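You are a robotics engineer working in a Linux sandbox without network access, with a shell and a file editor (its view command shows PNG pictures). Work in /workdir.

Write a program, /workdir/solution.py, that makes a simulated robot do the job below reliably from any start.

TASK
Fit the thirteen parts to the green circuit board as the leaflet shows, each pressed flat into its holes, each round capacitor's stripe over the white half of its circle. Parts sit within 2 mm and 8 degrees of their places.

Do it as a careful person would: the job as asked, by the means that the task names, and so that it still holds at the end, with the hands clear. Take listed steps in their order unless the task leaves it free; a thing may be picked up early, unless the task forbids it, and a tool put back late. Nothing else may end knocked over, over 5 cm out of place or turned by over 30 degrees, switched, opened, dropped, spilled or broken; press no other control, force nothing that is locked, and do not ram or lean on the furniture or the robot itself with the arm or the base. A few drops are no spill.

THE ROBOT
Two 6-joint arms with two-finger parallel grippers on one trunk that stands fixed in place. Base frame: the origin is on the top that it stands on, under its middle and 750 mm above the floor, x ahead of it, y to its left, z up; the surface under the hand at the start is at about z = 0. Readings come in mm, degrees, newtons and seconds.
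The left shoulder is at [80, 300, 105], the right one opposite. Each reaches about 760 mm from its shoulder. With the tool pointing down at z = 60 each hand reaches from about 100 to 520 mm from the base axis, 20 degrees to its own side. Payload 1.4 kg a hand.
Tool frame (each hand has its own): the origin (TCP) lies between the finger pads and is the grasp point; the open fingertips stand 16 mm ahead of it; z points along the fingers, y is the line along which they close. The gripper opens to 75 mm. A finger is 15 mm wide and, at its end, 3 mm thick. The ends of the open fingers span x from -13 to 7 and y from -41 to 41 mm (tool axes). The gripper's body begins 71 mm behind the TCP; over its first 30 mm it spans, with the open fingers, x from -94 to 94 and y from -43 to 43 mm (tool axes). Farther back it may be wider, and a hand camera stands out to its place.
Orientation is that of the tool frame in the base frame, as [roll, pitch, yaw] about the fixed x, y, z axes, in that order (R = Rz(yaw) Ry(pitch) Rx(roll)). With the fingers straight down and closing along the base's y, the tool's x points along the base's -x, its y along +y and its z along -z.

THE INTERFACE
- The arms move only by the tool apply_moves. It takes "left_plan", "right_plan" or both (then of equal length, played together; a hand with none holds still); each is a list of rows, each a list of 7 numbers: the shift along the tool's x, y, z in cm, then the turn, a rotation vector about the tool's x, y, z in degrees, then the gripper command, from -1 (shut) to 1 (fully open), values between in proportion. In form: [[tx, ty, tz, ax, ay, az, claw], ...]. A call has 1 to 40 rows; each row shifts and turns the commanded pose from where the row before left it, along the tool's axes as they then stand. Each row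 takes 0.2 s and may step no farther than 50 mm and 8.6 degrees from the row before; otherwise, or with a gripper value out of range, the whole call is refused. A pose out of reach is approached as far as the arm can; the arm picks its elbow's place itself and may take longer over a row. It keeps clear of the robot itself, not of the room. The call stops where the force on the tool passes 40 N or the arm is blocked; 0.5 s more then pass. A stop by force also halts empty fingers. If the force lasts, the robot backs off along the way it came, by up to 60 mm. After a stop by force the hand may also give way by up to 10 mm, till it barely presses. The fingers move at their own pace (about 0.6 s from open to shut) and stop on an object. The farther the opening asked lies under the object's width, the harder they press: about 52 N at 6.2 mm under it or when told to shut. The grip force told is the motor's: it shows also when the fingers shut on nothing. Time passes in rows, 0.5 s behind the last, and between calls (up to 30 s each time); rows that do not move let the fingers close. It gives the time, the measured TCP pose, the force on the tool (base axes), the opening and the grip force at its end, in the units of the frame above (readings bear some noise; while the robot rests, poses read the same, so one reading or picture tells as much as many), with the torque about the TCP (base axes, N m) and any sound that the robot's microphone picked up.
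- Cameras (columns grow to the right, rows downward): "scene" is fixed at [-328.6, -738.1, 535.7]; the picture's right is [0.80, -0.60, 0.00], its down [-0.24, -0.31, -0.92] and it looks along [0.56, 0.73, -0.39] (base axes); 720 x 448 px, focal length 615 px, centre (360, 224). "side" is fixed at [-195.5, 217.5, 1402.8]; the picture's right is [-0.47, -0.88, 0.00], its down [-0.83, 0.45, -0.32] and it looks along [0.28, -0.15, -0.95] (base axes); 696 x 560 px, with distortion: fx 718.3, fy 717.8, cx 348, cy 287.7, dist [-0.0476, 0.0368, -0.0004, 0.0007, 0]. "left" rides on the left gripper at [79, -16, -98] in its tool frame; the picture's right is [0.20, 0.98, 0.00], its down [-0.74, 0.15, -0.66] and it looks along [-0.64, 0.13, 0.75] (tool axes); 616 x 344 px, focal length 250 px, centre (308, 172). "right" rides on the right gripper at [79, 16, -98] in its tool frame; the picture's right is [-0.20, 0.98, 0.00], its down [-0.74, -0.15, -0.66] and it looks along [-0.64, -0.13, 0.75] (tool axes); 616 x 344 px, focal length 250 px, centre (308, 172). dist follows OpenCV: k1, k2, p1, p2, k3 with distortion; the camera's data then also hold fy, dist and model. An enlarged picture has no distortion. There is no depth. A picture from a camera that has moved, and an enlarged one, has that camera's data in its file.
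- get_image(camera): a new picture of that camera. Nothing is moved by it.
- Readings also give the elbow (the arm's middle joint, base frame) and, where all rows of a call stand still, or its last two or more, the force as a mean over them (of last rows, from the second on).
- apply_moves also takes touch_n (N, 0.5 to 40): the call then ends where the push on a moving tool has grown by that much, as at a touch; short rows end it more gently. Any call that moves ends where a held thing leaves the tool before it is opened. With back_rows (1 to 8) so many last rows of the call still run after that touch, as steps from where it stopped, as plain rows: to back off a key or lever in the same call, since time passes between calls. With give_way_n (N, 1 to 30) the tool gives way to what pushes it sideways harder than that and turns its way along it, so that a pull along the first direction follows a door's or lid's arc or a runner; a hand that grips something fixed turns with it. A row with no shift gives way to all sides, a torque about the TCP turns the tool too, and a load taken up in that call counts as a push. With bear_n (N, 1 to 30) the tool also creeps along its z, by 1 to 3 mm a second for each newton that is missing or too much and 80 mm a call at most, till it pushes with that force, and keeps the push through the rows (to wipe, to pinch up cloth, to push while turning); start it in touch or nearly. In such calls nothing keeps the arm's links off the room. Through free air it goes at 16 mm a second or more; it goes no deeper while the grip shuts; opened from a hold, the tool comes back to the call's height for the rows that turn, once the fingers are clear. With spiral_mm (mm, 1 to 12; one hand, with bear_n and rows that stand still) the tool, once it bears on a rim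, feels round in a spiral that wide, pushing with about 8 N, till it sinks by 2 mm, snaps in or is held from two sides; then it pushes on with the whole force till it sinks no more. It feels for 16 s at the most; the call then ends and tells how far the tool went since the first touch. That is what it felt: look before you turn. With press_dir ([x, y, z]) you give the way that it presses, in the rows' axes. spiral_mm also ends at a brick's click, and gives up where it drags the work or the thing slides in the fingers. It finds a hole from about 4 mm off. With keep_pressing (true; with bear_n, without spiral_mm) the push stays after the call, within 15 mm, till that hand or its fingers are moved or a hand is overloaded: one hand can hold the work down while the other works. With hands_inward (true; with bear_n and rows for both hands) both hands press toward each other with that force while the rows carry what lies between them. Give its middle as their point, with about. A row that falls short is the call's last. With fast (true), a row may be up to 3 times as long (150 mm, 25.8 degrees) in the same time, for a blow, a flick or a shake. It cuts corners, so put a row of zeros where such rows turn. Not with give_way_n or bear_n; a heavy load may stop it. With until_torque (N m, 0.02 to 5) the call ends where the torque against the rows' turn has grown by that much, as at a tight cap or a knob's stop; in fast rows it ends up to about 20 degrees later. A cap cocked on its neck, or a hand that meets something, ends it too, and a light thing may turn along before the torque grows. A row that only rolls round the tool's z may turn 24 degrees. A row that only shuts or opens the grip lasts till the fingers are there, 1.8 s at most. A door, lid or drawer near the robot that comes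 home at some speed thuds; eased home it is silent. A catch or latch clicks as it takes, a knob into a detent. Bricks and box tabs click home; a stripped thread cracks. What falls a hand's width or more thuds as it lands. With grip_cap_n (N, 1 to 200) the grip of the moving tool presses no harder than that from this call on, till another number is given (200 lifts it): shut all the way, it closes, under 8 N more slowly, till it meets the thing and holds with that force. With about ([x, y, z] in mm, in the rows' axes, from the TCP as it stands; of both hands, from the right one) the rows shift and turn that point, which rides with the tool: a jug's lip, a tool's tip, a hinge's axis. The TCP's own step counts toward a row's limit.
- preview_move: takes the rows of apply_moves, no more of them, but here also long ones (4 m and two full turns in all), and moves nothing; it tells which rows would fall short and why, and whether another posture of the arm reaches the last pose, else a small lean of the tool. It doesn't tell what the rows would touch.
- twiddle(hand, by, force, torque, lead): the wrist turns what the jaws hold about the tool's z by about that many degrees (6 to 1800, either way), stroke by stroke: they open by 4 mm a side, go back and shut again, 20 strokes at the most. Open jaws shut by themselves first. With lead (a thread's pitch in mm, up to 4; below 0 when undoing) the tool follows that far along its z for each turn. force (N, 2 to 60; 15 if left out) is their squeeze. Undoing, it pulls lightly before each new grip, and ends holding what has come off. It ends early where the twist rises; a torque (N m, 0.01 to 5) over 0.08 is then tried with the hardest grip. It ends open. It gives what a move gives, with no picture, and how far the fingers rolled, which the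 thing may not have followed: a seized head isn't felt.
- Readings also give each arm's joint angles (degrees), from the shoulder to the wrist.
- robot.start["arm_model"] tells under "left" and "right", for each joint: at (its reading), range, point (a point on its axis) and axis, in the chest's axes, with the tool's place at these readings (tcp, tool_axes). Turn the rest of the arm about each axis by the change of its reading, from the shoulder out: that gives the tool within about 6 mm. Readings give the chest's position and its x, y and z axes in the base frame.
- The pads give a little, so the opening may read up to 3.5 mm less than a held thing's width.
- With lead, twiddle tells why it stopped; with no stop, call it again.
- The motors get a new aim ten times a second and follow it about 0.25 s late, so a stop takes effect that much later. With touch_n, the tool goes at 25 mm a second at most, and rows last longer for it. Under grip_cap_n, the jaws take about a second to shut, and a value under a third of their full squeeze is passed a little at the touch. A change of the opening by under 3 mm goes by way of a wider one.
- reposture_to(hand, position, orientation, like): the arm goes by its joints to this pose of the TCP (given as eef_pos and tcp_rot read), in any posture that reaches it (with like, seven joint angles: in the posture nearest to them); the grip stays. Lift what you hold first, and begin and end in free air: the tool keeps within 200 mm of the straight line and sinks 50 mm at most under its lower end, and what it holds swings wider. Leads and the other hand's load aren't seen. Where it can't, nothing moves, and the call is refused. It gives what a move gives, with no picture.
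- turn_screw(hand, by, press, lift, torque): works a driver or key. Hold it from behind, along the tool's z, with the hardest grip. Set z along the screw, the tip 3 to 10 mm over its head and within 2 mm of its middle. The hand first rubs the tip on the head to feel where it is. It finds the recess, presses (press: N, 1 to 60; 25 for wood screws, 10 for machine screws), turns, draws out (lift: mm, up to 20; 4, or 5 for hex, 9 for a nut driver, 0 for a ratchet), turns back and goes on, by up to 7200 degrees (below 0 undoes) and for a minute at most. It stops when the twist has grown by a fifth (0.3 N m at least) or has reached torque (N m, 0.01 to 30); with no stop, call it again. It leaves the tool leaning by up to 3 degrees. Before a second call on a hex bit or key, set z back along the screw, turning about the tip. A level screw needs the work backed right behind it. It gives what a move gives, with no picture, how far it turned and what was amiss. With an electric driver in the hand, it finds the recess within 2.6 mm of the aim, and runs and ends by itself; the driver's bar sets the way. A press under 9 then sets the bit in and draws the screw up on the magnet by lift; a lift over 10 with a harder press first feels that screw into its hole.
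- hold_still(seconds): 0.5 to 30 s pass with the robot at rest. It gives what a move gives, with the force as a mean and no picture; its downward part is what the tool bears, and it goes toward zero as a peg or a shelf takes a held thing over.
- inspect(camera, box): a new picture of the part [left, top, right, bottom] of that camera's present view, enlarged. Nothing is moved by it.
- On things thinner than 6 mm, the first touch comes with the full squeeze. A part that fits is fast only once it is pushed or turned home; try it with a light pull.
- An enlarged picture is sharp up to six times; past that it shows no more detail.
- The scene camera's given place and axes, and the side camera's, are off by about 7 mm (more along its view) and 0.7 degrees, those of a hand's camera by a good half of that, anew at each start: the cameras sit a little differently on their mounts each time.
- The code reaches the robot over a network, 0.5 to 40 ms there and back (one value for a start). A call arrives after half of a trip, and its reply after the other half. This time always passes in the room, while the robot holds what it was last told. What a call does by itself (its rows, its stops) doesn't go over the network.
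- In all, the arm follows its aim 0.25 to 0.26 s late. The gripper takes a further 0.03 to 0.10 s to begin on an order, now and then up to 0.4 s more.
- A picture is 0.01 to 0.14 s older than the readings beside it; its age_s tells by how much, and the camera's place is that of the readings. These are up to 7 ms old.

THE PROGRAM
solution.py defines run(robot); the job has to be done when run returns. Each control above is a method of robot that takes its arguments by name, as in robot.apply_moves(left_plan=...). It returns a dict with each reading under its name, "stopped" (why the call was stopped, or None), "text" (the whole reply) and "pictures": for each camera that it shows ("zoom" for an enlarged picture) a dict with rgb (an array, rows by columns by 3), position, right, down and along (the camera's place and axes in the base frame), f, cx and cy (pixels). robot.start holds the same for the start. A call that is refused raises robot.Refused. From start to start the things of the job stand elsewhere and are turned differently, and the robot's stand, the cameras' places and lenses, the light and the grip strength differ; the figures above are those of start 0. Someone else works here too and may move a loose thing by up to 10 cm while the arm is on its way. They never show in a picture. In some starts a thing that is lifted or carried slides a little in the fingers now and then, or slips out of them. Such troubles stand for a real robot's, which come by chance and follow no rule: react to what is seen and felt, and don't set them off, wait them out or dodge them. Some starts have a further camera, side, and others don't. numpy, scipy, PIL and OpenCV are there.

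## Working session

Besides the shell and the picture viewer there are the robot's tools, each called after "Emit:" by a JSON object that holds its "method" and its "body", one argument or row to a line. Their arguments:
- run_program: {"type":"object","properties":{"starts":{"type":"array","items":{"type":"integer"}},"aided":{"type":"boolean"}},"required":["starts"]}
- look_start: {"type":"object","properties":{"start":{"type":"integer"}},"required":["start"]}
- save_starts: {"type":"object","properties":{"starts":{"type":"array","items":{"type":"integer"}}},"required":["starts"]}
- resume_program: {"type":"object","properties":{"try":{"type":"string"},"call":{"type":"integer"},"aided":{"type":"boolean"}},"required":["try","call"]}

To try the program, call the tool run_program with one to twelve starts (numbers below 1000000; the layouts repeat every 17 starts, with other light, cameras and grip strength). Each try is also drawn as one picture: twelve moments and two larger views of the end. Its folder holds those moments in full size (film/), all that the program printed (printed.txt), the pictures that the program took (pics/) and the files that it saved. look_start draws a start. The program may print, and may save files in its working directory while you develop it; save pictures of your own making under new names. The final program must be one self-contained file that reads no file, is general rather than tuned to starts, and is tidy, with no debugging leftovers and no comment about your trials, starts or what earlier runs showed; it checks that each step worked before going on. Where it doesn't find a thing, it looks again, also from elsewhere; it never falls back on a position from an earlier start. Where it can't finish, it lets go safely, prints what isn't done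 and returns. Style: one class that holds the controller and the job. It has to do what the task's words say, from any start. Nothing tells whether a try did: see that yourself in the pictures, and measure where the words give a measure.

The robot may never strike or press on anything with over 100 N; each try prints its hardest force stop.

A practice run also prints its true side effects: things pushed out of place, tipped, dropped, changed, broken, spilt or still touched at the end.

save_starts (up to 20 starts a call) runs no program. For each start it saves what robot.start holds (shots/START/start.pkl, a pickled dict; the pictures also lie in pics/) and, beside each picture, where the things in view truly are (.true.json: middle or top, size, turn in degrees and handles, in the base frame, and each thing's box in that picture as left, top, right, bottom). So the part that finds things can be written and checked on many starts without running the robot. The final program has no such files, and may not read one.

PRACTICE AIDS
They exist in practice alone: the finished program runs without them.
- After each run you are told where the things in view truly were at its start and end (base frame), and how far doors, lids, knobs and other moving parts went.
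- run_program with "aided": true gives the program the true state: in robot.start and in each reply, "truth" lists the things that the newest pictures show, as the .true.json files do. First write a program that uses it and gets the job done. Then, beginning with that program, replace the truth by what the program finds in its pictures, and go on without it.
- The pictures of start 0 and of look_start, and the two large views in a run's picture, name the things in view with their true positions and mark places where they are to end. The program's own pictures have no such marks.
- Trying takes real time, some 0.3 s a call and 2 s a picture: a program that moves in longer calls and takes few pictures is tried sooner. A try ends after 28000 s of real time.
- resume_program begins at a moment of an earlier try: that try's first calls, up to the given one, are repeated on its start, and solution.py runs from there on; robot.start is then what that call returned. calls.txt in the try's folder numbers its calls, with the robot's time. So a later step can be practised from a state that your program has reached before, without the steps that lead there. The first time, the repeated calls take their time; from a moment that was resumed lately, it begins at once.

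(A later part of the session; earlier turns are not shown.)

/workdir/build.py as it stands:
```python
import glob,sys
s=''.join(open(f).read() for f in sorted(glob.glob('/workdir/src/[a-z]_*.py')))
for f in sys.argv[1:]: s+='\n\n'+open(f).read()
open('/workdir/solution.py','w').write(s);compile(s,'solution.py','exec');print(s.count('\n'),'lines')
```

```bash
cd /workdir; cat src/m_control.py
```

```text
# ---------------------------------------------------------------- the controller and the job

REST = np.array([-55.0, -3.0, 96.0, 74.0, 90.0, 0.0])
SHOULDER = np.array([0.0, 1, 0, 0, 0, 0])
PUSHES, PULLS = (5.0, 14.0, 23.0), (32.0, 26.0, 20.0)
DETOUR, HOPELESS = 14.0, 24.0
CRUISE = 52.0


class Trouble(Exception):
    """A step did not go as meant."""


class NoWay(Trouble):
    """An arm found no free way, and is where it was."""


class Stopped(Trouble):
    """A move ended before its goal."""


class Missing(Trouble):
    """A part does not lie as it was thought to."""


class BoardFitter:
    """The controller of both arms, and the job."""

    def __init__(self, robot):
        self.robot = robot
        self.reply = robot.start
        self.rng = np.random.default_rng(0)
        self.aim = {hand: self.reading(hand) for hand in HANDS}
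        self.width = {hand: OPEN for hand in HANDS}
        self.arm = {hand: arm_model(hand, USUAL_ERRORS) for hand in HANDS}
        self.white = {hand: np.ones(3) for hand in HANDS}
        self.held = {hand: None for hand in HANDS}
        self.kinds = {name: build_kind(name) for name in KINDS}
        self.print_model, self.rimmed_model = board_model(), board_model(with_rim=True)
        self.board = None
        self.sightings = []
        self.parts = []
        self.stances = {}
        self.calls = {hand: 0 for hand in HANDS}
        self.goals, self.failures = [], []
        self.fixed, self.fixtures, self.oddments = stand_blocks(), [], []
        self.walls = wall_blocks(380, 2000, True) + wall_blocks(385, 2000, False)

    # ------------------------------------------------------------ readings

    def reading(self, hand):
        R = Rotation.from_euler("xyz", self.reply[hand + "_tcp_rot"], degrees=True).as_matrix()
        return pose(R, self.reply[hand + "_eef_pos"])

    def opening(self, hand):
        return float(self.reply[hand + "_gripper_width"])

    def joints(self, hand):
        return inverse(hand, self.reading(hand))[0]

    def aimed_joints(self, hand):
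        return inverse(hand, self.aim[hand])[0]

    def joint_errors(self, hand, q, trail=0.0):
        return (error_causes(hand, q, trail) * self.arm[hand].joints).sum(-2)

    def true_joints(self, hand):
        q = self.joints(hand)
        return q + self.joint_errors(hand, q, q - self.aimed_joints(hand))

    def motor_joints(self, hand, q, trail=0.0):
        """The readings at which the joints truly stand at q."""
        return q - self.joint_errors(hand, q - self.arm[hand].joints[0], trail)

    def tool_at(self, hand, q):
        return self.arm[hand].foot @ forward(hand, q)

    def tool(self, hand):
        """The tool's true pose."""
        return self.tool_at(hand, self.true_joints(hand))

    def solve(self, hand, T):
        """True joint angles for tool poses, and the room that their readings have within the joints' ranges."""
        q, room = inverse(hand, inv(self.arm[hand].foot) @ T)
        motor = q - self.arm[hand].joints[0]
        return q, np.minimum(room + 3, np.minimum(motor - JOINT_LOW, JOINT_HIGH - motor).min(-1))

    # ------------------------------------------------------------ pictures

    def look(self, hand, target=None, span=None):
        """A view from a hand's camera; with a target, enlarged to show so many mm around it from top to bottom."""
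        if target is None:
            picture = self.robot.get_image(camera=hand)["pictures"][hand]
        else:
            whole = self.lens(hand, self.tool(hand))
            pixel, depth = project(whole, np.asarray(target, float))
            size = np.array(whole.rgb.shape[1::-1])
            half = size / 2 * np.clip(span * whole.f / depth / size[1], 1 / 6, 1)
            middle = np.clip(pixel + 0.5, half, size - half)
            picture = self.robot.inspect(camera=hand, box=np.r_[middle - half, middle + half].round(2).tolist())["pictures"]["zoom"]
        axes = rot(rotvec(np.stack([picture[name] for name in ("right", "down", "along")], 1)))
        q = inverse(hand, pose(axes @ camera_mount(hand)[:3, :3].T, self.reply[hand + "_eef_pos"]))[0]
        view = Record(rgb=picture["rgb"], f=picture["f"], centre=np.array([picture["cx"], picture["cy"]]) - 0.5, tones=None,
                      hand=hand, q=q, trail=q - self.aimed_joints(hand), white=self.white[hand], foot=self.arm[hand].foot, doubt=1e-3)
        view.tool = self.tool_at(hand, q + self.joint_errors(hand, q, view.trail))
        view.camera = view.tool @ self.arm[hand].mount
        view.screens = [self.fingers(hand, view.tool), self.fingers(OTHER[hand], self.tool(OTHER[hand]))]
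        view.balls = np.r_[self.body(hand)[:LINKS - 2], self.shadow(OTHER[hand], self.true_joints(OTHER[hand]))]
        return view

    def fingers(self, hand, T):
        return T, finger_screen(round(self.opening(hand)))

    def shadow(self, hand, q):
        """Balls that cover an arm but for its fingers."""
        return arm_balls(hand, self.arm[hand].foot, q, hand_balls(hand))

    def lens(self, hand, T):
        """The frame of a hand camera's whole picture at a tool pose."""
        picture = self.robot.start["pictures"][hand]
        return Record(rgb=picture["rgb"], f=picture["f"], centre=np.array([picture["cx"], picture["cy"]]) - 0.5,
                      camera=T @ self.arm[hand].mount)

    def shown(self, hand, T, points, border=12):
        """Which points a hand's camera shows, clear of its own fingers, from each of many tool poses."""
        view = self.lens(hand, np.eye(4))
        local = carry(inv(T), points)
        pixels, depth = project(view, local)
        shown = in_picture(view, pixels, border) & (depth > 50)
        shown[shown] = ~hidden(finger_screen(round(self.width[hand])), local[shown], view.camera[:3, 3], 3.0)
        return shown

    def viewpoints(self, hand, points, near, far, steep, count=3000, margin=18.0, axes=np.eye(3)):
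        """Free postures from which a hand's camera shows most of some points, and the camera's places there.

        It looks from a range of distances, and from a range of angles over the x-y plane of some axes.
        """
        target = np.mean(points, axis=0)
        rise = np.degrees(np.arcsin(self.rng.uniform(*np.sin(np.radians(steep)), count)))
        around, roll = axis_rot(2, self.rng.uniform(0, 360, (2, count)))
        facing = axes @ around @ axis_rot(1, 90 + rise) @ roll
        askance = rot(self.rng.uniform(-1, 1, (count, 3)) * (20, 25, 0))
        eyes = target - facing[:, :, 2] * self.rng.uniform(near, far, (count, 1))
        T = pose(facing @ askance, eyes) @ inv(self.arm[hand].mount)
        q, room = self.solve(hand, T)
        k = np.flatnonzero(room > 6)
        k = k[self.shown(hand, T[k], points).mean(1) > 0.8]
        k = k[self.height(hand, q[k]) > CRUISE + 5]
        k = k[self.clearance(hand, q[k]) > margin]
        return q[k], eyes[k]

    # ------------------------------------------------------------ room

    def tool_balls(self, hand):
        balls = [finger_balls(self.width[hand]), hand_balls(hand)]
        part = self.held[hand]
        if part:
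            balls.append(place_balls(part.grip, part.kind.balls))
        return np.concatenate(balls)

    def body(self, hand, q=None):
        return arm_balls(hand, self.arm[hand].foot, self.true_joints(hand) if q is None else q, self.tool_balls(hand))

    def blocks(self, without=None):
        return self.fixed + self.fixtures + self.walls + self.oddments + [p.block for p in self.parts if p.block and p is not without]

    @staticmethod
    def room_around(balls, blocks, other):
        """How far an arm's balls stay from blocks, from the arm itself and from other balls."""
        itself = ball_gaps(balls[..., :3, :], balls[..., LINKS:, :]) + 10
        other = other + (np.arange(other.shape[-2]) < LINKS)[:, None] * (0, 0, 0, 20)
        return np.minimum(np.minimum(gaps(balls[..., 3:, :], blocks), itself), ball_gaps(balls, other))

    def guard_room(self, hand, q):
        return guard_gap(self.motor_joints(hand, q))

    def clearance(self, hand, q):
        return np.minimum(self.room_around(self.body(hand, q), self.blocks(), self.body(OTHER[hand])), self.guard_room(hand, q) + 4)

    def height(self, hand, q):
        """How high the lowest point of a hand and its load is."""
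        balls = place_balls(self.tool_at(hand, q), self.tool_balls(hand))
        return (balls[..., 2] - balls[..., 3]).min(-1)

    def route(self, hand, start, goal, margin=14.0):
        """Corners of a free path between true joint angles, or None."""
        tests = [(measure, np.minimum(measure(hand, np.array([start, goal])) - 1.5, least), least)
                 for measure, least in ((self.height, CRUISE), (self.clearance, margin))]

        def free(way):
            path = np.r_[[start], joint_path(hand, [start, *way], 0.4)]
            T = forward(hand, path)
            near = np.stack([distance(T, T[k]) + 2 * angle_between(T, T[k]) for k in (0, -1)], 1)
            return all((measure(hand, path) >= np.minimum((ends + 0.12 * near).min(1), least)).all() for measure, ends, least in tests)

        if free([goal]):
            return [goal]
        ends = forward(hand, np.array([start, goal]))
        for spread in (0.3, 0.6, 1.0, 1.6):
            lifts = self.rng.normal(size=(50, 1, 3)) * 40 + self.rng.normal(size=(50, 2, 3)) * 20 + (-20, 0, 70)
            pairs, room = inverse(hand, pose(None, spread * lifts) @ ends @ shift(0, 0, -30 * spread))
            pairs = pairs[room.min(1) > -60].clip(JOINT_LOW + 6, JOINT_HIGH - 6)
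            middles = (start + goal) / 2 + spread * (self.rng.normal(size=(50, 1, 6)) * (12, 15, 15, 25, 20, 25) + (0, -12, 0, -10, 0, 0))
            middles = middles.clip(JOINT_LOW + 6, JOINT_HIGH - 6)
            ways = [*pairs, *middles, *(np.array([a, m[0], b]) for (a, b), m in zip(pairs, middles))]
            for way in sorted(ways, key=lambda way: np.abs(np.diff([start, *way, goal], axis=0)).max(1).sum()):
                if self.clearance(hand, way).min() > tests[1][1].min() and free([*way, goal]):
                    return [*way, goal]
        return None

    # ------------------------------------------------------------ moves

    def rows(self, hand, aims):
        """The plan that takes a hand's commanded pose through some poses, with its wanted opening or its grip."""
        claw = -1.0 if self.held[hand] else float(np.clip(2 * self.width[hand] / OPEN - 1, -1, 1))
        poses = np.concatenate([[self.aim[hand]], aims])
        steps = untwist(inv(poses[:-1]) @ poses[1:]) / [10, 10, 10, 1, 1, 1]
        return {hand + "_plan": [row + [claw] for row in steps.tolist()]}

    def permitted(self, hand, commands):
        """How many of some closely spaced joint commands the robot's own guard lets pass."""
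        picks = np.unique(np.linspace(0, len(commands) - 1, 40).round().astype(int))
        text = self.robot.preview_move(**self.rows(hand, forward(hand, commands[picks])))["text"]
        short = re.search(r"fall short: rows? (\d+)", text)
        return picks[int(short[1]) - 1] if short else len(commands)

    def follow(self, hand, commands):
        """Lead the joints' commands through these values."""
        aims = forward(hand, joint_path(hand, [self.aimed_joints(hand), *commands]))
        for some in np.split(aims, range(40, len(aims), 40)):
            self.reply = self.robot.apply_moves(**self.rows(hand, some))
            self.aim[hand] = some[-1]
            self.calls[hand] += 1
            self.listen(hand)
            if self.reply["stopped"] or "out of reach" in self.reply["text"]:
                reason = "was stopped" if self.reply["stopped"] else "fell short"
                self.aim[hand] = self.reading(hand)
                self.resume(hand)
                self.check_hold(hand)
                raise Stopped(f"the {hand} arm {reason}")

    def listen(self, hand):
        """Keep track of which parts are fast: one snaps as it goes home, and pops as it comes out."""
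        heard, part = str(self.reply.get("heard")), self.held[hand]
        if "snap" in heard and part:
            part.fast = True
        if "pop" in heard:
            fingers = place_balls(self.tool(hand), finger_balls(self.opening(hand)))
            near = [other for other in self.parts if other.fitted and gaps(fingers, [other.block]) < 12]
            for suspect in [part] if part and part.fast else near:
                suspect.fast = suspect.sure = False

    def resume(self, hand, after=0):
        """Set the commanded pose anew, to where the tool is: it drifts over many calls, and is unknown after a stop."""
        if self.calls[hand] >= after:
            with suppress(self.robot.Refused):
                T = self.reading(hand)
                self.reply = self.robot.reposture_to(hand=hand, position=list(self.reply[hand + "_eef_pos"]),
                                                     orientation=list(self.reply[hand + "_tcp_rot"]),
                                                     like=list(self.reply[hand + "_joint angles"]))
                self.aim[hand], self.calls[hand] = T, 0

    def set_fingers(self, hand, width):
        self.width[hand] = min(width, OPEN)
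        self.follow(hand, [self.aimed_joints(hand)] * 2)

    def travel(self, hand, goal, onward=()):
        """Go through free air to true joint angles, provided that the arm may go on from there to some tool poses."""
        self.resume(hand, after=10)
        self.arm[hand] = arm_model(hand, self.arm[hand].errors)
        start = self.true_joints(hand)
        for margin in (14.0, 26.0, 40.0):
            way = self.route(hand, start, goal, margin)
            if way is None:
                break
            way = np.array([start, *way])
            leads = usual_lead(hand, way[1:], np.diff(way, axis=0))
            path = joint_path(hand, [self.aimed_joints(hand), *(self.motor_joints(hand, way[1:], -leads) + leads)])
            further = [self.motor_joints(hand, self.solve(hand, T)[0]) for T in onward]
            whole = np.r_[path, joint_path(hand, [path[-1], path[-1], *further])]
            passed = self.permitted(hand, whole)
            if passed == len(whole):
                return self.run_along(hand, np.r_[[self.aimed_joints(hand)], path])
            if passed >= len(path) - 1:
                break
        raise NoWay(f"no free way for the {hand} arm")

    def run_along(self, hand, path):
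        """Follow a path of joint commands and ease in at its end; if something is in the way, go back."""
        try:
            self.follow(hand, np.r_[path[1:-1], path[-2] + (path[-1] - path[-2]) * np.array([[0.7], [0.93], [1.0]])])
        except Missing:
            raise
        except Trouble as trouble:
            reached = np.argmin(np.abs(path - self.joints(hand)).max(1))
            self.follow(hand, path[:max(reached, 1)][::-1])
            self.resume(hand)
            raise NoWay(trouble) from None

    def approach(self, hand, hover, T):
        """Travel to a hover from which the tool is to go on to T. Should the step fail, such poses are avoided."""
        self.goals.append((hand, T))
        self.travel(hand, self.solve(hand, hover)[0], [T])

    def tour(self, hand, postures):
        """Go to each of some postures that has a free way, the nearest first, and yield there."""
        todo = list(postures)
        if todo:
            self.rest(OTHER[hand])
        while todo:
            try:
                self.travel(hand, todo.pop(np.argmin(np.abs(todo - self.true_joints(hand)).max(1))))
            except NoWay:
                continue
            yield

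    def is_out(self, hand):
        return np.abs(self.true_joints(hand) - REST).max() > 6

    def rest(self, hand):
        if self.is_out(hand):
            self.travel(hand, REST)

    def straight(self, hand, T, stride):
        """Commands that take the tool straight to a true pose, each joint's leading by its friction."""
        start = self.tool(hand)
        count = int(max(distance(start, T), 2 * angle_between(start, T)) / stride) + 2
        q, room = self.solve(hand, blend(start, T, np.sin(np.pi / 2 * np.linspace(0, 1, count + 1)[1:] ** 1.2)))
        if room.min() < -2:
            raise Trouble(f"the {hand} arm can't reach that far")
        lead = usual_lead(hand, q[-1], (q[-1] - self.true_joints(hand)) / 0.3)
        return self.motor_joints(hand, np.r_[q, q[-1:]], -lead) + lead

    def glide(self, hand, T, stride=10.0, bias=0.0):
        self.follow(hand, self.straight(hand, T, stride) + bias)

    def strain(self, hand, q, lead):
        """Let the joints' commands run ahead of true joint angles, at which the tool is held up, by a lead."""
        goal = self.motor_joints(hand, q, -lead) + lead
        self.follow(hand, np.linspace(self.aimed_joints(hand), goal, 5)[[1, 2, 3, 4, 4]])

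    def relax(self, hand):
        self.follow(hand, [self.joints(hand)])

    def lift_for(self, hand, T):
        """The shortest way up from a tool pose, past the fingers' sides, that leaves them well clear of all things."""
        lifts = unit(UP - T[:3, 1] * T[2, 1]) * np.arange(16, 70, 3)[:, None]
        hovers = pose(None, lifts) @ T
        clear = np.minimum(skin_gaps(hovers, self.width[hand], self.blocks()), 11)
        return lifts[np.argmax(clear + 3 * np.minimum(self.solve(hand, hovers)[1] - 2, 0))]

    def hover_for(self, hand, T, back):
        """A pose, back from T by a vector and a little askew, from which every joint has some way to go to T."""
        hovers = shift(back) @ T @ twist(self.rng.uniform(-1, 1, (200, 6)) * (1.0, 1.0, 1.0, 3.0, 3.0, 3.0))
        q, room = self.solve(hand, hovers)
        way = np.abs(q - self.solve(hand, T)[0]) / (0.7, 1.5, 1.5, 1.5, 1.5, 1.5)
        return hovers[np.argmax(np.minimum(way, 1.2).min(1) + 0.1 * np.minimum(way, 1).sum(1) + np.minimum(room - 3, 0))]

    def joint_miss(self, hand, T):
        return np.clip(self.solve(hand, T)[0] - self.true_joints(hand), -1.2, 1.2)

    def dock(self, hand, hover, T, tolerance):
        """Come by a hover to a pose, anew until the fingertips lie within a tolerance along the tool's axes."""
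        bias = 0.0
        for attempt in range(5):
            self.glide(hand, hover)
            self.glide(hand, T, 6.0, bias)
            miss = carry(inv(T) @ self.tool(hand), [[0, 0, TIP]])[0] - (0, 0, TIP)
            if (np.abs(miss) < np.multiply(tolerance, 1 + 0.3 * attempt)).all():
                return
            if np.linalg.norm(miss) > 7 - attempt:
                break
            bias = np.clip(bias + 0.7 * self.joint_miss(hand, T), -1.5, 1.5)
        self.glide(hand, hover)
        raise Trouble(f"the {hand} fingers did not get to their place")
```

```bash
cd /workdir; export OMP_NUM_THREADS=1; python3 build.py x_dev.py; python3 -c "import solution" ; cp -r src src_bak_run029
```

```text
2999 lines
```

Emit:
{"method": "run_program", "body": {
  "starts": [80,81,82,83,84,175,176,177,179,181]
}}

```text
start 80: the program ran to its end; ended at 4272 s after 4925 calls; force stops 0; side effects: none; picture: runs/029_start80/film.png
truly, at the start (base frame, mm): black mains inlet middle [170.0, 122.0, 8.0], turned 178.0 degrees; yellow film capacitor middle [173.0, 40.0, 5.0], turned 93.0 degrees; blue varistor middle [184.0, 430.0, 4.0], turned -115.0 degrees; mains choke middle [136.0, -38.0, 14.0], turned 25.0 degrees; large black capacitor middle [26.0, 166.0, 18.0], turned -123.0 degrees; silver heat sink middle [305.0, 420.0, 7.0], turned -60.0 degrees; yellow transformer middle [121.0, 190.0, 17.0], turned 51.0 degrees; black heat sink middle [111.0, 74.0, 7.0], turned -7.0 degrees; green terminal block middle [199.0, -62.0, 9.0], turned -67.0 degrees; copper rod coil middle [392.0, -247.0, 7.0], turned -125.0 degrees; small green capacitor middle [188.0, -177.0, 25.0], turned -37.0 degrees; small green capacitor middle [397.0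, -317.0, 6.0], turned -179.0 degrees; small green capacitor middle [100.0, -161.0, 6.0], turned -93.0 degrees; small spares box middle [448.0, 335.0, 51.0], turned -90.0 degrees; small spares box middle [445.0, 335.0, 17.0], turned -92.0 degrees; small spares box middle [445.0, 399.0, 51.0], turned -91.0 degrees
truly, at the end (base frame, mm): black mains inlet middle [251.0, 128.0, 27.0], turned -90.0 degrees; yellow film capacitor middle [297.0, 124.0, 29.0], turned -90.0 degrees; blue varistor middle [297.0, 94.0, 30.0], turned 89.0 degrees; mains choke middle [251.0, 92.0, 31.0], turned -91.0 degrees; large black capacitor middle [26.0, 166.0, 18.0], turned -123.0 degrees; silver heat sink middle [305.0, 420.0, 7.0], turned -60.0 degrees; yellow transformer middle [121.0, 190.0, 17.0], turned 51.0 degrees; black heat sink middle [111.0, 74.0, 7.0], turned -7.0 degrees; green terminal block middle [301.0, -70.0, 27.0], turned -91.0 degrees; copper rod coil middle [269.0, -60.0, 31.0], turned 90.0 degrees; small green capacitor middle [269.0, -31.0, 32.0], turned -90.0 degrees; small green capacitor middle [241.0, -60.0, 32.0], turned -89.0 degrees; small green capacitor middle [241.0, -31.0, 34.0], turned -88.0 degrees; small spares box middle [448.0, 527.0, 51.0], turned -88.0 degrees; small spares box middle [451.0, 463.0, 51.0], turned -92.0 degrees; small spares box middle [445.0, 591.0, 51.0], turned -89.0 degrees

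start 81: the program ran to its end; ended at 4231 s after 4432 calls; force stops 0; side effects: none; picture: runs/029_start81/film.png
truly, at the start (base frame, mm): black mains inlet middle [204.0, 323.0, 8.0], turned 130.0 degrees; yellow film capacitor middle [419.0, 213.0, 5.0], turned 115.0 degrees; blue varistor middle [336.0, 370.0, 4.0], turned -133.0 degrees; mains choke middle [114.0, -16.0, 14.0], turned 156.0 degrees; large black capacitor middle [151.0, 204.0, 12.0], turned -91.0 degrees; silver heat sink middle [159.0, 266.0, 10.0], turned 52.0 degrees; yellow transformer middle [105.0, 83.0, 17.0], turned -108.0 degrees; black heat sink middle [177.0, -4.0, 7.0], turned 49.0 degrees; green terminal block middle [92.0, -110.0, 6.0], turned -157.0 degrees; copper rod coil middle [221.0, -159.0, 7.0], turned 106.0 degrees; small green capacitor middle [430.0, -292.0, 6.0], turned -104.0 degrees; small green capacitor middle [98.0, -170.0, 6.0], turned 116.0 degrees; small green capacitor middle [251.0, -347.0, 20.0], turned -29.0 degrees; small spares box middle [448.0, 285.0, 51.0], turned -90.0 degrees; small spares box middle [445.0, 349.0, 51.0], turned -91.0 degrees; small spares box middle [445.0, 285.0, 17.0], turned -92.0 degrees
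truly, at the end (base frame, mm): black mains inlet middle [251.0, 78.0, 27.0], turned -90.0 degrees; yellow film capacitor middle [419.0, 213.0, 5.0], turned 115.0 degrees; blue varistor middle [297.0, 44.0, 30.0], turned -90.0 degrees; mains choke middle [251.0, 42.0, 31.0], turned 90.0 degrees; large black capacitor middle [151.0, 204.0, 12.0], turned -91.0 degrees; silver heat sink middle [159.0, 266.0, 10.0], turned 52.0 degrees; yellow transformer middle [105.0, 83.0, 17.0], turned -108.0 degrees; black heat sink middle [177.0, -4.0, 7.0], turned 49.0 degrees; green terminal block middle [301.0, -120.0, 27.0], turned -90.0 degrees; copper rod coil middle [269.0, -110.0, 31.0], turned 91.0 degrees; small green capacitor middle [430.0, -292.0, 6.0], turned -104.0 degrees; small green capacitor middle [269.0, -81.0, 32.0], turned -91.0 degrees; small green capacitor middle [241.0, -81.0, 32.0], turned -90.0 degrees; yellow-label adapter lead middle [249.0, -531.0, 4.0]; yellow-label wall adapter middle [346.0, -504.0, 13.0], turned -94.0 degrees; yellow-ring barrel plug middle [352.0, -563.0, 6.0], turned -94.0 degrees

start 82: the program ran to its end; ended at 4396 s after 4258 calls; force stops 0; side effects: none; picture: runs/029_start82/film.png
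truly, at the start (base frame, mm): black mains inlet middle [241.0, 196.0, 8.0], turned -8.0 degrees; yellow film capacitor middle [52.0, 99.0, 5.0], turned -138.0 degrees; blue varistor middle [435.0, 61.0, 4.0], turned -84.0 degrees; mains choke middle [298.0, 214.0, 14.0], turned -12.0 degrees; large black capacitor middle [164.0, 38.0, 18.0], turned -58.0 degrees; silver heat sink middle [266.0, 40.0, 21.0], turned 62.0 degrees; yellow transformer middle [76.0, -108.0, 17.0], turned -136.0 degrees; black heat sink middle [231.0, -302.0, 18.0], turned 0.0 degrees; green terminal block middle [127.0, -499.0, 6.0], turned 164.0 degrees; copper rod coil middle [272.0, -372.0, 23.0], turned 18.0 degrees; small green capacitor middle [165.0, -271.0, 6.0], turned -180.0 degrees; small green capacitor middle [147.0, -201.0, 6.0], turned 48.0 degrees; small green capacitor middle [149.0, -132.0, 6.0], turned 121.0 degrees; small spares box middle [448.0, 327.0, 51.0], turned -88.0 degrees; small spares box middle [451.0, 263.0, 51.0], turned -92.0 degrees; small spares box middle [445.0, 327.0, 17.0], turned -90.0 degrees
truly, at the end (base frame, mm): black mains inlet middle [251.0, -72.0, 27.0], turned -89.0 degrees; yellow film capacitor middle [297.0, -76.0, 29.0], turned 89.0 degrees; blue varistor middle [435.0, 61.0, 4.0], turned -84.0 degrees; mains choke middle [251.0, -108.0, 31.0], turned -90.0 degrees; large black capacitor middle [164.0, 38.0, 18.0], turned -58.0 degrees; silver heat sink middle [266.0, 40.0, 21.0], turned 62.0 degrees; yellow transformer middle [76.0, -108.0, 17.0], turned -136.0 degrees; black heat sink middle [231.0, -302.0, 18.0], turned 0.0 degrees; green terminal block middle [301.0, -270.0, 27.0], turned -90.0 degrees; copper rod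 coil middle [269.0, -260.0, 31.0], turned 90.0 degrees; small green capacitor middle [109.0, -22.0, 6.0], turned 146.0 degrees; small green capacitor middle [269.0, -231.0, 32.0], turned -91.0 degrees; small green capacitor middle [149.0, -132.0, 6.0], turned 121.0 degrees; leaflet middle [502.0, -200.0, 133.0], turned -86.0 degrees; small spares box middle [445.0, 391.0, 51.0], turned -89.0 degrees; small spares box middle [451.0, 391.0, 17.0], turned -91.0 degrees

start 83: the program ran to its end; ended at 4207 s after 4626 calls; force stops 0; side effects: none; picture: runs/029_start83/film.png
truly, at the start (base frame, mm): black mains inlet middle [379.0, 374.0, 8.0], turned -127.0 degrees; yellow film capacitor middle [347.0, 468.0, 5.0], turned 1.0 degrees; blue varistor middle [170.0, 389.0, 4.0], turned -60.0 degrees; mains choke middle [119.0, 193.0, 14.0], turned -133.0 degrees; large black capacitor middle [150.0, 146.0, 18.0], turned -3.0 degrees; silver heat sink middle [180.0, 94.0, 7.0], turned 156.0 degrees; yellow transformer middle [339.0, 233.0, 27.0], turned 180.0 degrees; black heat sink middle [426.0, -286.0, 7.0], turned -90.0 degrees; green terminal block middle [495.0, -226.0, 6.0], turned 13.0 degrees; copper rod coil middle [149.0, -234.0, 7.0], turned 0.0 degrees; small green capacitor middle [273.0, -120.0, 6.0], turned 122.0 degrees; small green capacitor middle [124.0, -69.0, 6.0], turned -156.0 degrees; small green capacitor middle [113.0, 47.0, 6.0], turned -114.0 degrees; small spares box middle [448.0, 335.0, 51.0], turned -90.0 degrees; small spares box middle [445.0, 335.0, 17.0], turned -92.0 degrees; small spares box middle [445.0, 399.0, 51.0], turned -91.0 degrees
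truly, at the end (base frame, mm): black mains inlet middle [251.0, 128.0, 27.0], turned -90.0 degrees; yellow film capacitor middle [297.0, 124.0, 29.0], turned 89.0 degrees; blue varistor middle [297.0, 94.0, 30.0], turned 89.0 degrees; mains choke middle [251.0, 92.0, 31.0], turned 90.0 degrees; large black capacitor middle [150.0, 146.0, 18.0], turned -3.0 degrees; silver heat sink middle [180.0, 94.0, 7.0], turned 156.0 degrees; yellow transformer middle [339.0, 233.0, 27.0], turned 180.0 degrees; black heat sink middle [426.0, -286.0, 7.0], turned -90.0 degrees; green terminal block middle [517.0, -218.0, 6.0], turned 63.0 degrees; copper rod coil middle [269.0, -60.0, 31.0], turned -90.0 degrees; small green capacitor middle [269.0, -31.0, 32.0], turned -90.0 degrees; small green capacitor middle [241.0, -31.0, 34.0], turned -91.0 degrees; small green capacitor middle [241.0, -60.0, 32.0], turned -90.0 degrees; yellow-label adapter lead middle [249.0, -481.0, 4.0]; small spares box middle [448.0, 335.0, 51.0], turned -90.0 degrees; small spares box middle [445.0, 335.0, 17.0], turned -92.0 degrees

start 84: the program ran to its end; ended at 4203 s after 4684 calls; force stops 0; side effects: none; picture: runs/029_start84/film.png
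truly, at the start (base frame, mm): black mains inlet middle [99.0, 682.0, 8.0], turned 103.0 degrees; yellow film capacitor middle [295.0, 766.0, 14.0], turned -83.0 degrees; blue varistor middle [201.0, 784.0, 4.0], turned -97.0 degrees; mains choke middle [35.0, 740.0, 14.0], turned -11.0 degrees; large black capacitor middle [258.0, 839.0, 18.0], turned 159.0 degrees; silver heat sink middle [161.0, 543.0, 7.0], turned 44.0 degrees; yellow transformer middle [145.0, 467.0, 17.0], turned 91.0 degrees; black heat sink middle [290.0, 52.0, 7.0], turned -168.0 degrees; green terminal block middle [365.0, 299.0, 10.0], turned -176.0 degrees; copper rod coil middle [408.0, 159.0, 7.0], turned -170.0 degrees; small green capacitor middle [215.0, 204.0, 20.0], turned -2.0 degrees; small green capacitor middle [418.0, 46.0, 6.0], turned 161.0 degrees; small green capacitor middle [42.0, 157.0, 6.0], turned 151.0 degrees; red-label wall adapter middle [346.0, -189.0, 13.0], turned -87.0 degrees; leaflet middle [508.0, 470.0, 133.0], turned -91.0 degrees; yellow-ring barrel plug middle [352.0, -113.0, 6.0], turned -94.0 degrees
truly, at the end (base frame, mm): black mains inlet middle [251.0, 528.0, 27.0], turned -90.0 degrees; yellow film capacitor middle [297.0, 524.0, 29.0], turned 90.0 degrees; blue varistor middle [297.0, 494.0, 30.0], turned 90.0 degrees; mains choke middle [251.0, 492.0, 31.0], turned 90.0 degrees; large black capacitor middle [258.0, 839.0, 18.0], turned 159.0 degrees; silver heat sink middle [161.0, 543.0, 7.0], turned 44.0 degrees; yellow transformer middle [145.0, 467.0, 17.0], turned 91.0 degrees; black heat sink middle [290.0, 52.0, 7.0], turned -168.0 degrees; green terminal block middle [301.0, 330.0, 27.0], turned -90.0 degrees; copper rod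 coil middle [269.0, 340.0, 31.0], turned 92.0 degrees; small green capacitor middle [241.0, 369.0, 32.0], turned -89.0 degrees; small green capacitor middle [418.0, 46.0, 6.0], turned 161.0 degrees; small green capacitor middle [269.0, 369.0, 32.0], turned -90.0 degrees; leaflet middle [508.0, 470.0, 133.0], turned -91.0 degrees; small spares box middle [445.0, 735.0, 17.0], turned -92.0 degrees; small spares box middle [454.0, 735.0, 51.0], turned -92.0 degrees

start 175: the program ran to its end; ended at 4205 s after 4795 calls; force stops 0; side effects: none; picture: runs/029_start175/film.png
truly, at the start (base frame, mm): black mains inlet middle [335.0, 479.0, 20.0], turned -173.0 degrees; yellow film capacitor middle [288.0, 328.0, 5.0], turned 91.0 degrees; blue varistor middle [169.0, 265.0, 4.0], turned 117.0 degrees; mains choke middle [195.0, 210.0, 14.0], turned 109.0 degrees; large black capacitor middle [110.0, 399.0, 18.0], turned 30.0 degrees; silver heat sink middle [196.0, 545.0, 7.0], turned -138.0 degrees; yellow transformer middle [133.0, 198.0, 17.0], turned 174.0 degrees; black heat sink middle [386.0, -147.0, 11.0], turned -139.0 degrees; green terminal block middle [153.0, -158.0, 6.0], turned 71.0 degrees; copper rod coil middle [208.0, -166.0, 7.0], turned -86.0 degrees; small green capacitor middle [261.0, -246.0, 6.0], turned -120.0 degrees; small green capacitor middle [218.0, 38.0, 6.0], turned 137.0 degrees; small green capacitor middle [119.0, 90.0, 6.0], turned 12.0 degrees; yellow-label wall adapter middle [346.0, -304.0, 13.0], turned -94.0 degrees; yellow-ring barrel plug middle [352.0, -363.0, 6.0], turned -94.0 degrees; leaflet middle [506.0, 190.0, 133.0], turned -90.0 degrees
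truly, at the end (base frame, mm): black mains inlet middle [251.0, 278.0, 27.0], turned -89.0 degrees; yellow film capacitor middle [297.0, 274.0, 29.0], turned -89.0 degrees; blue varistor middle [297.0, 244.0, 30.0], turned 91.0 degrees; mains choke middle [251.0, 242.0, 31.0], turned 90.0 degrees; large black capacitor middle [110.0, 399.0, 18.0], turned 30.0 degrees; silver heat sink middle [196.0, 545.0, 7.0], turned -138.0 degrees; yellow transformer middle [133.0, 198.0, 17.0], turned 174.0 degrees; black heat sink middle [386.0, -147.0, 11.0], turned -139.0 degrees; green terminal block middle [301.0, 80.0, 27.0], turned -89.0 degrees; copper rod coil middle [269.0, 90.0, 31.0], turned -92.0 degrees; small green capacitor middle [261.0, -246.0, 6.0], turned -120.0 degrees; small green capacitor middle [269.0, 119.0, 32.0], turned -90.0 degrees; small green capacitor middle [241.0, 119.0, 32.0], turned -90.0 degrees; red-label wall adapter middle [346.0, -439.0, 13.0], turned -87.0 degrees; yellow-label adapter lead middle [249.0, -331.0, 4.0]; yellow-ring barrel plug middle [352.0, -363.0, 6.0], turned -94.0 degrees

start 176: the program ran to its end; ended at 4217 s after 4621 calls; force stops 0; side effects: none; picture: runs/029_start176/film.png
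truly, at the start (base frame, mm): black mains inlet middle [229.0, 305.0, 8.0], turned -77.0 degrees; yellow film capacitor middle [36.0, 73.0, 5.0], turned -109.0 degrees; blue varistor middle [372.0, 77.0, 4.0], turned 179.0 degrees; mains choke middle [159.0, -53.0, 14.0], turned -15.0 degrees; large black capacitor middle [101.0, -48.0, 18.0], turned -36.0 degrees; silver heat sink middle [354.0, 308.0, 7.0], turned 69.0 degrees; yellow transformer middle [334.0, 152.0, 27.0], turned -80.0 degrees; black heat sink middle [130.0, -395.0, 7.0], turned 124.0 degrees; green terminal block middle [127.0, 23.0, 6.0], turned 52.0 degrees; copper rod coil middle [134.0, -182.0, 7.0], turned 163.0 degrees; small green capacitor middle [350.0, -10.0, 6.0], turned -148.0 degrees; small green capacitor middle [431.0, -313.0, 6.0], turned -54.0 degrees; small green capacitor middle [115.0, -229.0, 6.0], turned -43.0 degrees; small spares box middle [445.0, 299.0, 51.0], turned -91.0 degrees; small spares box middle [448.0, 235.0, 51.0], turned -90.0 degrees; small spares box middle [451.0, 363.0, 51.0], turned -92.0 degrees
truly, at the end (base frame, mm): black mains inlet middle [251.0, 28.0, 27.0], turned -90.0 degrees; yellow film capacitor middle [297.0, 24.0, 29.0], turned 90.0 degrees; blue varistor middle [297.0, -6.0, 30.0], turned -90.0 degrees; mains choke middle [251.0, -8.0, 31.0], turned -90.0 degrees; large black capacitor middle [101.0, -48.0, 18.0], turned -36.0 degrees; silver heat sink middle [354.0, 308.0, 7.0], turned 69.0 degrees; yellow transformer middle [334.0, 152.0, 27.0], turned -80.0 degrees; black heat sink middle [130.0, -395.0, 7.0], turned 124.0 degrees; green terminal block middle [301.0, -160.0, 28.0], turned 89.0 degrees; copper rod coil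 middle [269.0, -160.0, 31.0], turned -92.0 degrees; small green capacitor middle [241.0, -131.0, 32.0], turned -89.0 degrees; small green capacitor middle [431.0, -313.0, 6.0], turned -54.0 degrees; small green capacitor middle [269.0, -131.0, 32.0], turned -90.0 degrees; small spares box middle [445.0, 491.0, 51.0], turned -89.0 degrees; small spares box middle [448.0, 427.0, 51.0], turned -88.0 degrees; small spares box middle [445.0, 427.0, 17.0], turned -90.0 degrees

start 177: the program ran to its end; ended at 4230 s after 4679 calls; force stops 0; side effects: none; picture: runs/029_start177/film.png
truly, at the start (base frame, mm): black mains inlet middle [88.0, -13.0, 8.0], turned 130.0 degrees; yellow film capacitor middle [145.0, 179.0, 5.0], turned -111.0 degrees; blue varistor middle [38.0, 166.0, 4.0], turned 163.0 degrees; mains choke middle [169.0, 91.0, 14.0], turned 61.0 degrees; large black capacitor middle [128.0, 376.0, 18.0], turned 104.0 degrees; silver heat sink middle [365.0, 147.0, 8.0], turned 55.0 degrees; yellow transformer middle [347.0, 396.0, 17.0], turned -134.0 degrees; black heat sink middle [147.0, -57.0, 7.0], turned -71.0 degrees; green terminal block middle [7.0, -160.0, 6.0], turned 121.0 degrees; copper rod coil middle [296.0, -340.0, 7.0], turned 42.0 degrees; small green capacitor middle [481.0, -214.0, 6.0], turned 95.0 degrees; small green capacitor middle [178.0, -71.0, 6.0], turned -162.0 degrees; small green capacitor middle [186.0, -159.0, 25.0], turned 46.0 degrees; small spares box middle [448.0, 335.0, 51.0], turned -90.0 degrees; small spares box middle [445.0, 335.0, 17.0], turned -92.0 degrees; small spares box middle [445.0, 399.0, 51.0], turned -91.0 degrees
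truly, at the end (base frame, mm): black mains inlet middle [251.0, 128.0, 27.0], turned -90.0 degrees; yellow film capacitor middle [297.0, 124.0, 29.0], turned 91.0 degrees; blue varistor middle [297.0, 94.0, 30.0], turned -89.0 degrees; mains choke middle [251.0, 92.0, 31.0], turned 89.0 degrees; large black capacitor middle [128.0, 376.0, 18.0], turned 104.0 degrees; silver heat sink middle [365.0, 147.0, 8.0], turned 55.0 degrees; yellow transformer middle [347.0, 396.0, 17.0], turned -134.0 degrees; black heat sink middle [146.0, -57.0, 7.0], turned -72.0 degrees; green terminal block middle [301.0, -70.0, 27.0], turned -90.0 degrees; copper rod coil middle [269.0, -60.0, 31.0], turned 91.0 degrees; small green capacitor middle [481.0, -214.0, 6.0], turned 95.0 degrees; small green capacitor middle [269.0, -31.0, 32.0], turned -90.0 degrees; small green capacitor middle [241.0, -31.0, 32.0], turned -91.0 degrees; yellow-label adapter lead middle [249.0, -481.0, 4.0]; leaflet middle [509.0, 72.0, 133.0], turned -90.0 degrees; yellow-label wall adapter middle [346.0, -454.0, 13.0], turned -94.0 degrees

start 179: the program ran to its end; ended at 4284 s after 4875 calls; force stops 0; side effects: none; picture: runs/029_start179/film.png
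truly, at the start (base frame, mm): black mains inlet middle [79.0, 103.0, 8.0], turned -166.0 degrees; yellow film capacitor middle [347.0, 284.0, 19.0], turned 141.0 degrees; blue varistor middle [194.0, 379.0, 4.0], turned 155.0 degrees; mains choke middle [170.0, 136.0, 14.0], turned -97.0 degrees; large black capacitor middle [135.0, 45.0, 18.0], turned 64.0 degrees; silver heat sink middle [149.0, 275.0, 7.0], turned -72.0 degrees; yellow transformer middle [242.0, 440.0, 17.0], turned -64.0 degrees; black heat sink middle [303.0, -114.0, 18.0], turned 21.0 degrees; green terminal block middle [358.0, -181.0, 20.0], turned 145.0 degrees; copper rod coil middle [222.0, -172.0, 23.0], turned -180.0 degrees; small green capacitor middle [231.0, -374.0, 6.0], turned 159.0 degrees; small green capacitor middle [182.0, 45.0, 6.0], turned 154.0 degrees; small green capacitor middle [142.0, -57.0, 6.0], turned -28.0 degrees; small spares box middle [448.0, 335.0, 51.0], turned -90.0 degrees; small spares box middle [445.0, 335.0, 17.0], turned -92.0 degrees; small spares box middle [445.0, 399.0, 51.0], turned -91.0 degrees
truly, at the end (base frame, mm): black mains inlet middle [251.0, 128.0, 27.0], turned -91.0 degrees; yellow film capacitor middle [297.0, 124.0, 29.0], turned -89.0 degrees; blue varistor middle [297.0, 94.0, 30.0], turned -90.0 degrees; mains choke middle [251.0, 92.0, 31.0], turned -91.0 degrees; large black capacitor middle [64.0, -9.0, 13.0], turned 22.0 degrees; silver heat sink middle [149.0, 275.0, 7.0], turned -72.0 degrees; yellow transformer middle [242.0, 440.0, 17.0], turned -64.0 degrees; black heat sink middle [303.0, -114.0, 18.0], turned 21.0 degrees; green terminal block middle [301.0, -70.0, 27.0], turned -91.0 degrees; copper rod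 coil middle [269.0, -60.0, 31.0], turned -90.0 degrees; small green capacitor middle [241.0, -60.0, 32.0], turned -91.0 degrees; small green capacitor middle [269.0, -31.0, 32.0], turned -90.0 degrees; small green capacitor middle [241.0, -31.0, 32.0], turned -90.0 degrees; leaflet middle [497.0, 11.0, 133.0], turned -89.0 degrees; small spares box middle [448.0, 527.0, 51.0], turned -88.0 degrees; small spares box middle [451.0, 463.0, 51.0], turned -92.0 degrees

start 181: the program ran to its end; ended at 4249 s after 4631 calls; force stops 0; side effects: none; picture: runs/029_start181/film.png
truly, at the start (base frame, mm): black mains inlet middle [238.0, 512.0, 8.0], turned 37.0 degrees; yellow film capacitor middle [129.0, 125.0, 5.0], turned 91.0 degrees; blue varistor middle [368.0, 233.0, 4.0], turned -146.0 degrees; mains choke middle [233.0, 273.0, 12.0], turned 71.0 degrees; large black capacitor middle [331.0, 473.0, 18.0], turned 170.0 degrees; silver heat sink middle [369.0, 282.0, 10.0], turned -71.0 degrees; yellow transformer middle [362.0, 71.0, 17.0], turned 94.0 degrees; black heat sink middle [279.0, -20.0, 14.0], turned 180.0 degrees; green terminal block middle [233.0, -278.0, 6.0], turned -54.0 degrees; copper rod coil middle [68.0, -39.0, 7.0], turned -122.0 degrees; small green capacitor middle [257.0, -115.0, 20.0], turned -171.0 degrees; small green capacitor middle [168.0, 168.0, 6.0], turned -160.0 degrees; small green capacitor middle [112.0, -212.0, 6.0], turned -71.0 degrees; yellow-label wall adapter middle [346.0, -354.0, 13.0], turned -94.0 degrees; leaflet middle [507.0, 176.0, 133.0], turned -89.0 degrees; small spares box middle [448.0, 435.0, 51.0], turned -90.0 degrees
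truly, at the end (base frame, mm): black mains inlet middle [251.0, 228.0, 27.0], turned -90.0 degrees; yellow film capacitor middle [297.0, 224.0, 29.0], turned 91.0 degrees; blue varistor middle [297.0, 194.0, 30.0], turned 90.0 degrees; mains choke middle [251.0, 192.0, 31.0], turned -90.0 degrees; large black capacitor middle [331.0, 473.0, 18.0], turned 170.0 degrees; silver heat sink middle [369.0, 282.0, 10.0], turned -71.0 degrees; yellow transformer middle [362.0, 71.0, 17.0], turned 94.0 degrees; black heat sink middle [279.0, -20.0, 14.0], turned 180.0 degrees; green terminal block middle [301.0, 30.0, 27.0], turned -90.0 degrees; copper rod coil middle [269.0, 40.0, 31.0], turned 93.0 degrees; small green capacitor middle [240.0, 68.0, 33.0], turned 126.0 degrees; small green capacitor middle [269.0, 69.0, 32.0], turned -91.0 degrees; small green capacitor middle [112.0, -212.0, 6.0], turned -71.0 degrees; leaflet middle [507.0, 176.0, 133.0], turned -89.0 degrees; red-label wall adapter middle [346.0, -489.0, 13.0], turned -87.0 degrees; yellow-label adapter lead middle [249.0, -381.0, 4.0]
```

```bash
cd /workdir; export OMP_NUM_THREADS=1; cat t_sum.py; python3 t_sum.py 029 2>&1 | cut -c1-260 | head -150
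```

```text
import re,glob,sys,collections
C=collections.Counter()
for f in sorted(glob.glob(f'runs/{sys.argv[1]}_start*/log.txt'),key=lambda f:int(f.split('start')[1].split('/')[0])):
    s=f.split('start')[1].split('/')[0]
    if sys.argv[2:] and s not in sys.argv[2:]:continue
    out=[];cur=None;n=0
    for l in open(f):
        m=re.match(r'\[(\d+) (\d+)s cpu (\d+)\] (.*)',l)
        if m:
            n=m[1];t=m[4]
            if t.startswith('====='):cur=[t[10:].replace(' capacitor','').replace(' heat sink',''),n,'',int(m[2])];out.append(cur)
            elif cur:
                for k,c in(('pick','P'),('hand_over','H'),('present','s'),('insert','I'),('put_down','D'),('drag','G'),('measure','m'),('survey ','V'),('examine','e'),('tamp','T'),('work_loose','W'),('FAILED','!FAIL')):
                    if t.startswith(k):cur[2]+=c
                if t.startswith('end'):end=t+' %ss cpu %s'%(m[2],m[3])
        elif cur:
            if 'line_up' in l:cur[2]+='.'
            elif 'TROUBLE' in l:cur[2]+='!';C[re.sub(r'\b(left|right|terminal|inlet|varistor|coil|choke|transformer|\w+ capacitor|\w+ heat sink) ?','',l.split('@')[0][10:])]+=1
            elif 'stopped' in l:cur[2]+='#'
            elif 'heard' in l:cur[2]+=''.join(c for k,c in(('snap','*'),('pop','^'),('thud','~')) if k in l)
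    norm=lambda x:re.sub(r'^Ve+','',x)
    print(s,end,'|',' '.join(f'{a}@{b}:{norm(c)}' for a,b,c,_ in out if not re.fullmatch(r'(PH?s?I\.{1,2}\*)?m',norm(c))))
for k,v in C.most_common():print(v,k)
80 end rss 230 4272s cpu 184 | terminal@141:PI.**m!m!m!m!m!m!m!m!m!m!m!m!m!m!!FAIL terminal@447:m!m!m!m!m!m!m!m!m!m!m!m!m!m!!FAIL inlet@534:PI.**m!m!m!m!m!m!m!m!m!m!m!m!m!m!!FAIL terminal@655:m!m!m!m!m!m!m!m!m!m!m!m!m!m!!FAIL inlet@744:m!m!m!m!m!m!m!m!m!m!m!m!
81 end rss 220 4231s cpu 300 | terminal@143:PHI.**m!m!m!m!m!m!m!m!m!m!m!m!m!m!!FAIL terminal@567:m!m!m!m!m!m!m!m!m!m!m!m!m!m!!FAIL inlet@654:PI.**m!m!m!m!m!m!m!m!m!m!m!m!m!m!!FAIL terminal@774:m!m!m!m!m!m!m!m!m!m!m!m!m!m!!FAIL inlet@863:m!m!m!m!m!m!m!m!m!m!m!m
82 end rss 222 4396s cpu 390 | terminal@152:!PDePH!H!HI.**m!m!m!m!m!m!m!m!m!m!m!!FAIL terminal@592:m!m!m!m!m!m!m!m!m!m!m!m!m!m!!FAIL inlet@678:PI.**m!m!m!m!m!m!m!m!m!m!m!m!m!m!!FAIL terminal@808:m!m!m!m!m!m!m!m!m!m!m!m!m!m!!FAIL inlet@895:m!m!m!m!m!m!m!m!m!m!m
83 end rss 210 4207s cpu 199 | terminal@141:Ge!e!e!e!e!e!e!e!e!e!e!e!e!e!!FAIL inlet@485:GeVeeGeGeGePHI.**m!m!m!m!m!m!m!m!m!m!m!m!m!m!!FAIL inlet@738:m!m!m!m!m!m!m!m!m!m!m!m!m!m!!FAIL varistor@825:PHI.**m!m!m!m!m!m!m!m!m!m!m!m!m!m!!FAIL inlet@979:m!m!m!m!m!m!m
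84 end rss 222 4203s cpu 184 | terminal@159:PDePHI.**m!m!m!m!m!m!m!m!m!m!m!m!m!m!!FAIL terminal@537:m!m!m!m!m!m!m!m!m!m!m!m!m!m!!FAIL inlet@624:PI.**m!m!m!m!m!m!m!m!m!m!m!m!m!m!!FAIL terminal@747:m!m!m!m!m!m!m!m!m!m!m!m!m!m!!FAIL inlet@834:m!m!m!m!m!m!m!m!m!m!
175 end rss 205 4205s cpu 191 | terminal@141:PHI.**m!m!m!m!m!m!m!m!m!m!m!m!m!m!!FAIL terminal@567:m!m!m!m!m!m!m!m!m!m!m!m!m!m!!FAIL inlet@653:PWI.**m!m!m!m!m!m!m!m!m!m!m!m!m!m!!FAIL terminal@790:m!m!m!m!m!m!m!m!m!m!m!m!m!m!!FAIL inlet@877:m!m!m!m!m!m!m!m!m!m!m
176 end rss 252 4217s cpu 184 | terminal@153:PHI..m!m!m!m!m!m!m!m!m!m!m!m!m!m!!FAIL terminal@535:m!m!m!m!m!m!m!m!m!m!m!m!m!m!!FAIL inlet@622:PI.**m!m!m!m!m!m!m!m!m!m!m!m!m!m!!FAIL terminal@743:m!m!m!m!m!m!m!m!m!m!m!m!m!m!!FAIL inlet@832:m!m!m!m!m!m!m!m!m!m!m!m
177 end rss 210 4230s cpu 202 | terminal@141:P!P!P!P!PH!H!HI.!DePHI.**m!m!m!m!m!m!m!!FAIL terminal@652:m!m!m!m!m!m!m!m!m!m!m!m!m!m!!FAIL inlet@739:PI.**m!m!m!m!m!m!m!m!m!m!m!m!m!m!!FAIL terminal@872:m!m!m!m!m!m!m!m!m!m!m!m!m!m!!FAIL inlet@961:m!m!m!m!m!m!m!m!m
179 end rss 229 4284s cpu 204 | terminal@141:PWI.**m!m!m!m!m!m!m!m!m!m!m!m!m!m!!FAIL terminal@557:m!m!m!m!m!m!m!m!m!m!m!m!m!m!!FAIL inlet@644:PI.**m!m!m!m!m!m!m!m!m!m!m!m!m!m!!FAIL terminal@772:m!m!m!m!m!m!m!m!m!m!m!m!m!m!!FAIL inlet@861:m!m!m!m!m!m!m!m!m!m!m!
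181 end rss 237 4249s cpu 189 | terminal@141:PHI.**m!m!m!m!m!m!m!m!m!m!m!m!m!m!!FAIL terminal@479:m!m!m!m!m!m!m!m!m!m!m!m!m!m!!FAIL inlet@566:PI.....**^^...^^!sDePI.**m!m!m!m!m!m!m!m!m!m!m!m!m!!FAIL terminal@901:m!m!m!m!m!m!m!m!m!m!m!m!m!m!!FAIL inlet@988:m!m!
5479 Trouble the board's print doesn't show 
37 Missing no hand can take the 
10 Missing the fingers missed the 
8 NoWay no free way for the arm 
2 Stopped the arm fell short 
1 Missing the is not where it was 
1 Trouble the fingers did not get to their place 
1 NoWay the has the fingers 
1 NoWay the arm fell short 
1 Trouble the arm can't reach that far 
1 Trouble the did not go into its holes 
```

```bash
cd /workdir; for s in 51 52 53 54; do tail -1 runs/027_start$s/log.txt; done; for s in 80 81 82; do tail -3 runs/029_start$s/log.txt; done
```

```text
[1424 1847s cpu 149] end rss 210
[1445 1858s cpu 146] end rss 216
[1548 2063s cpu 184] end rss 213
[1475 1939s cpu 142] end rss 214
SystemExit: time

[4925 4272s cpu 184] end rss 230
SystemExit: time

[4432 4231s cpu 300] end rss 220
SystemExit: time

[4258 4396s cpu 390] end rss 222
```

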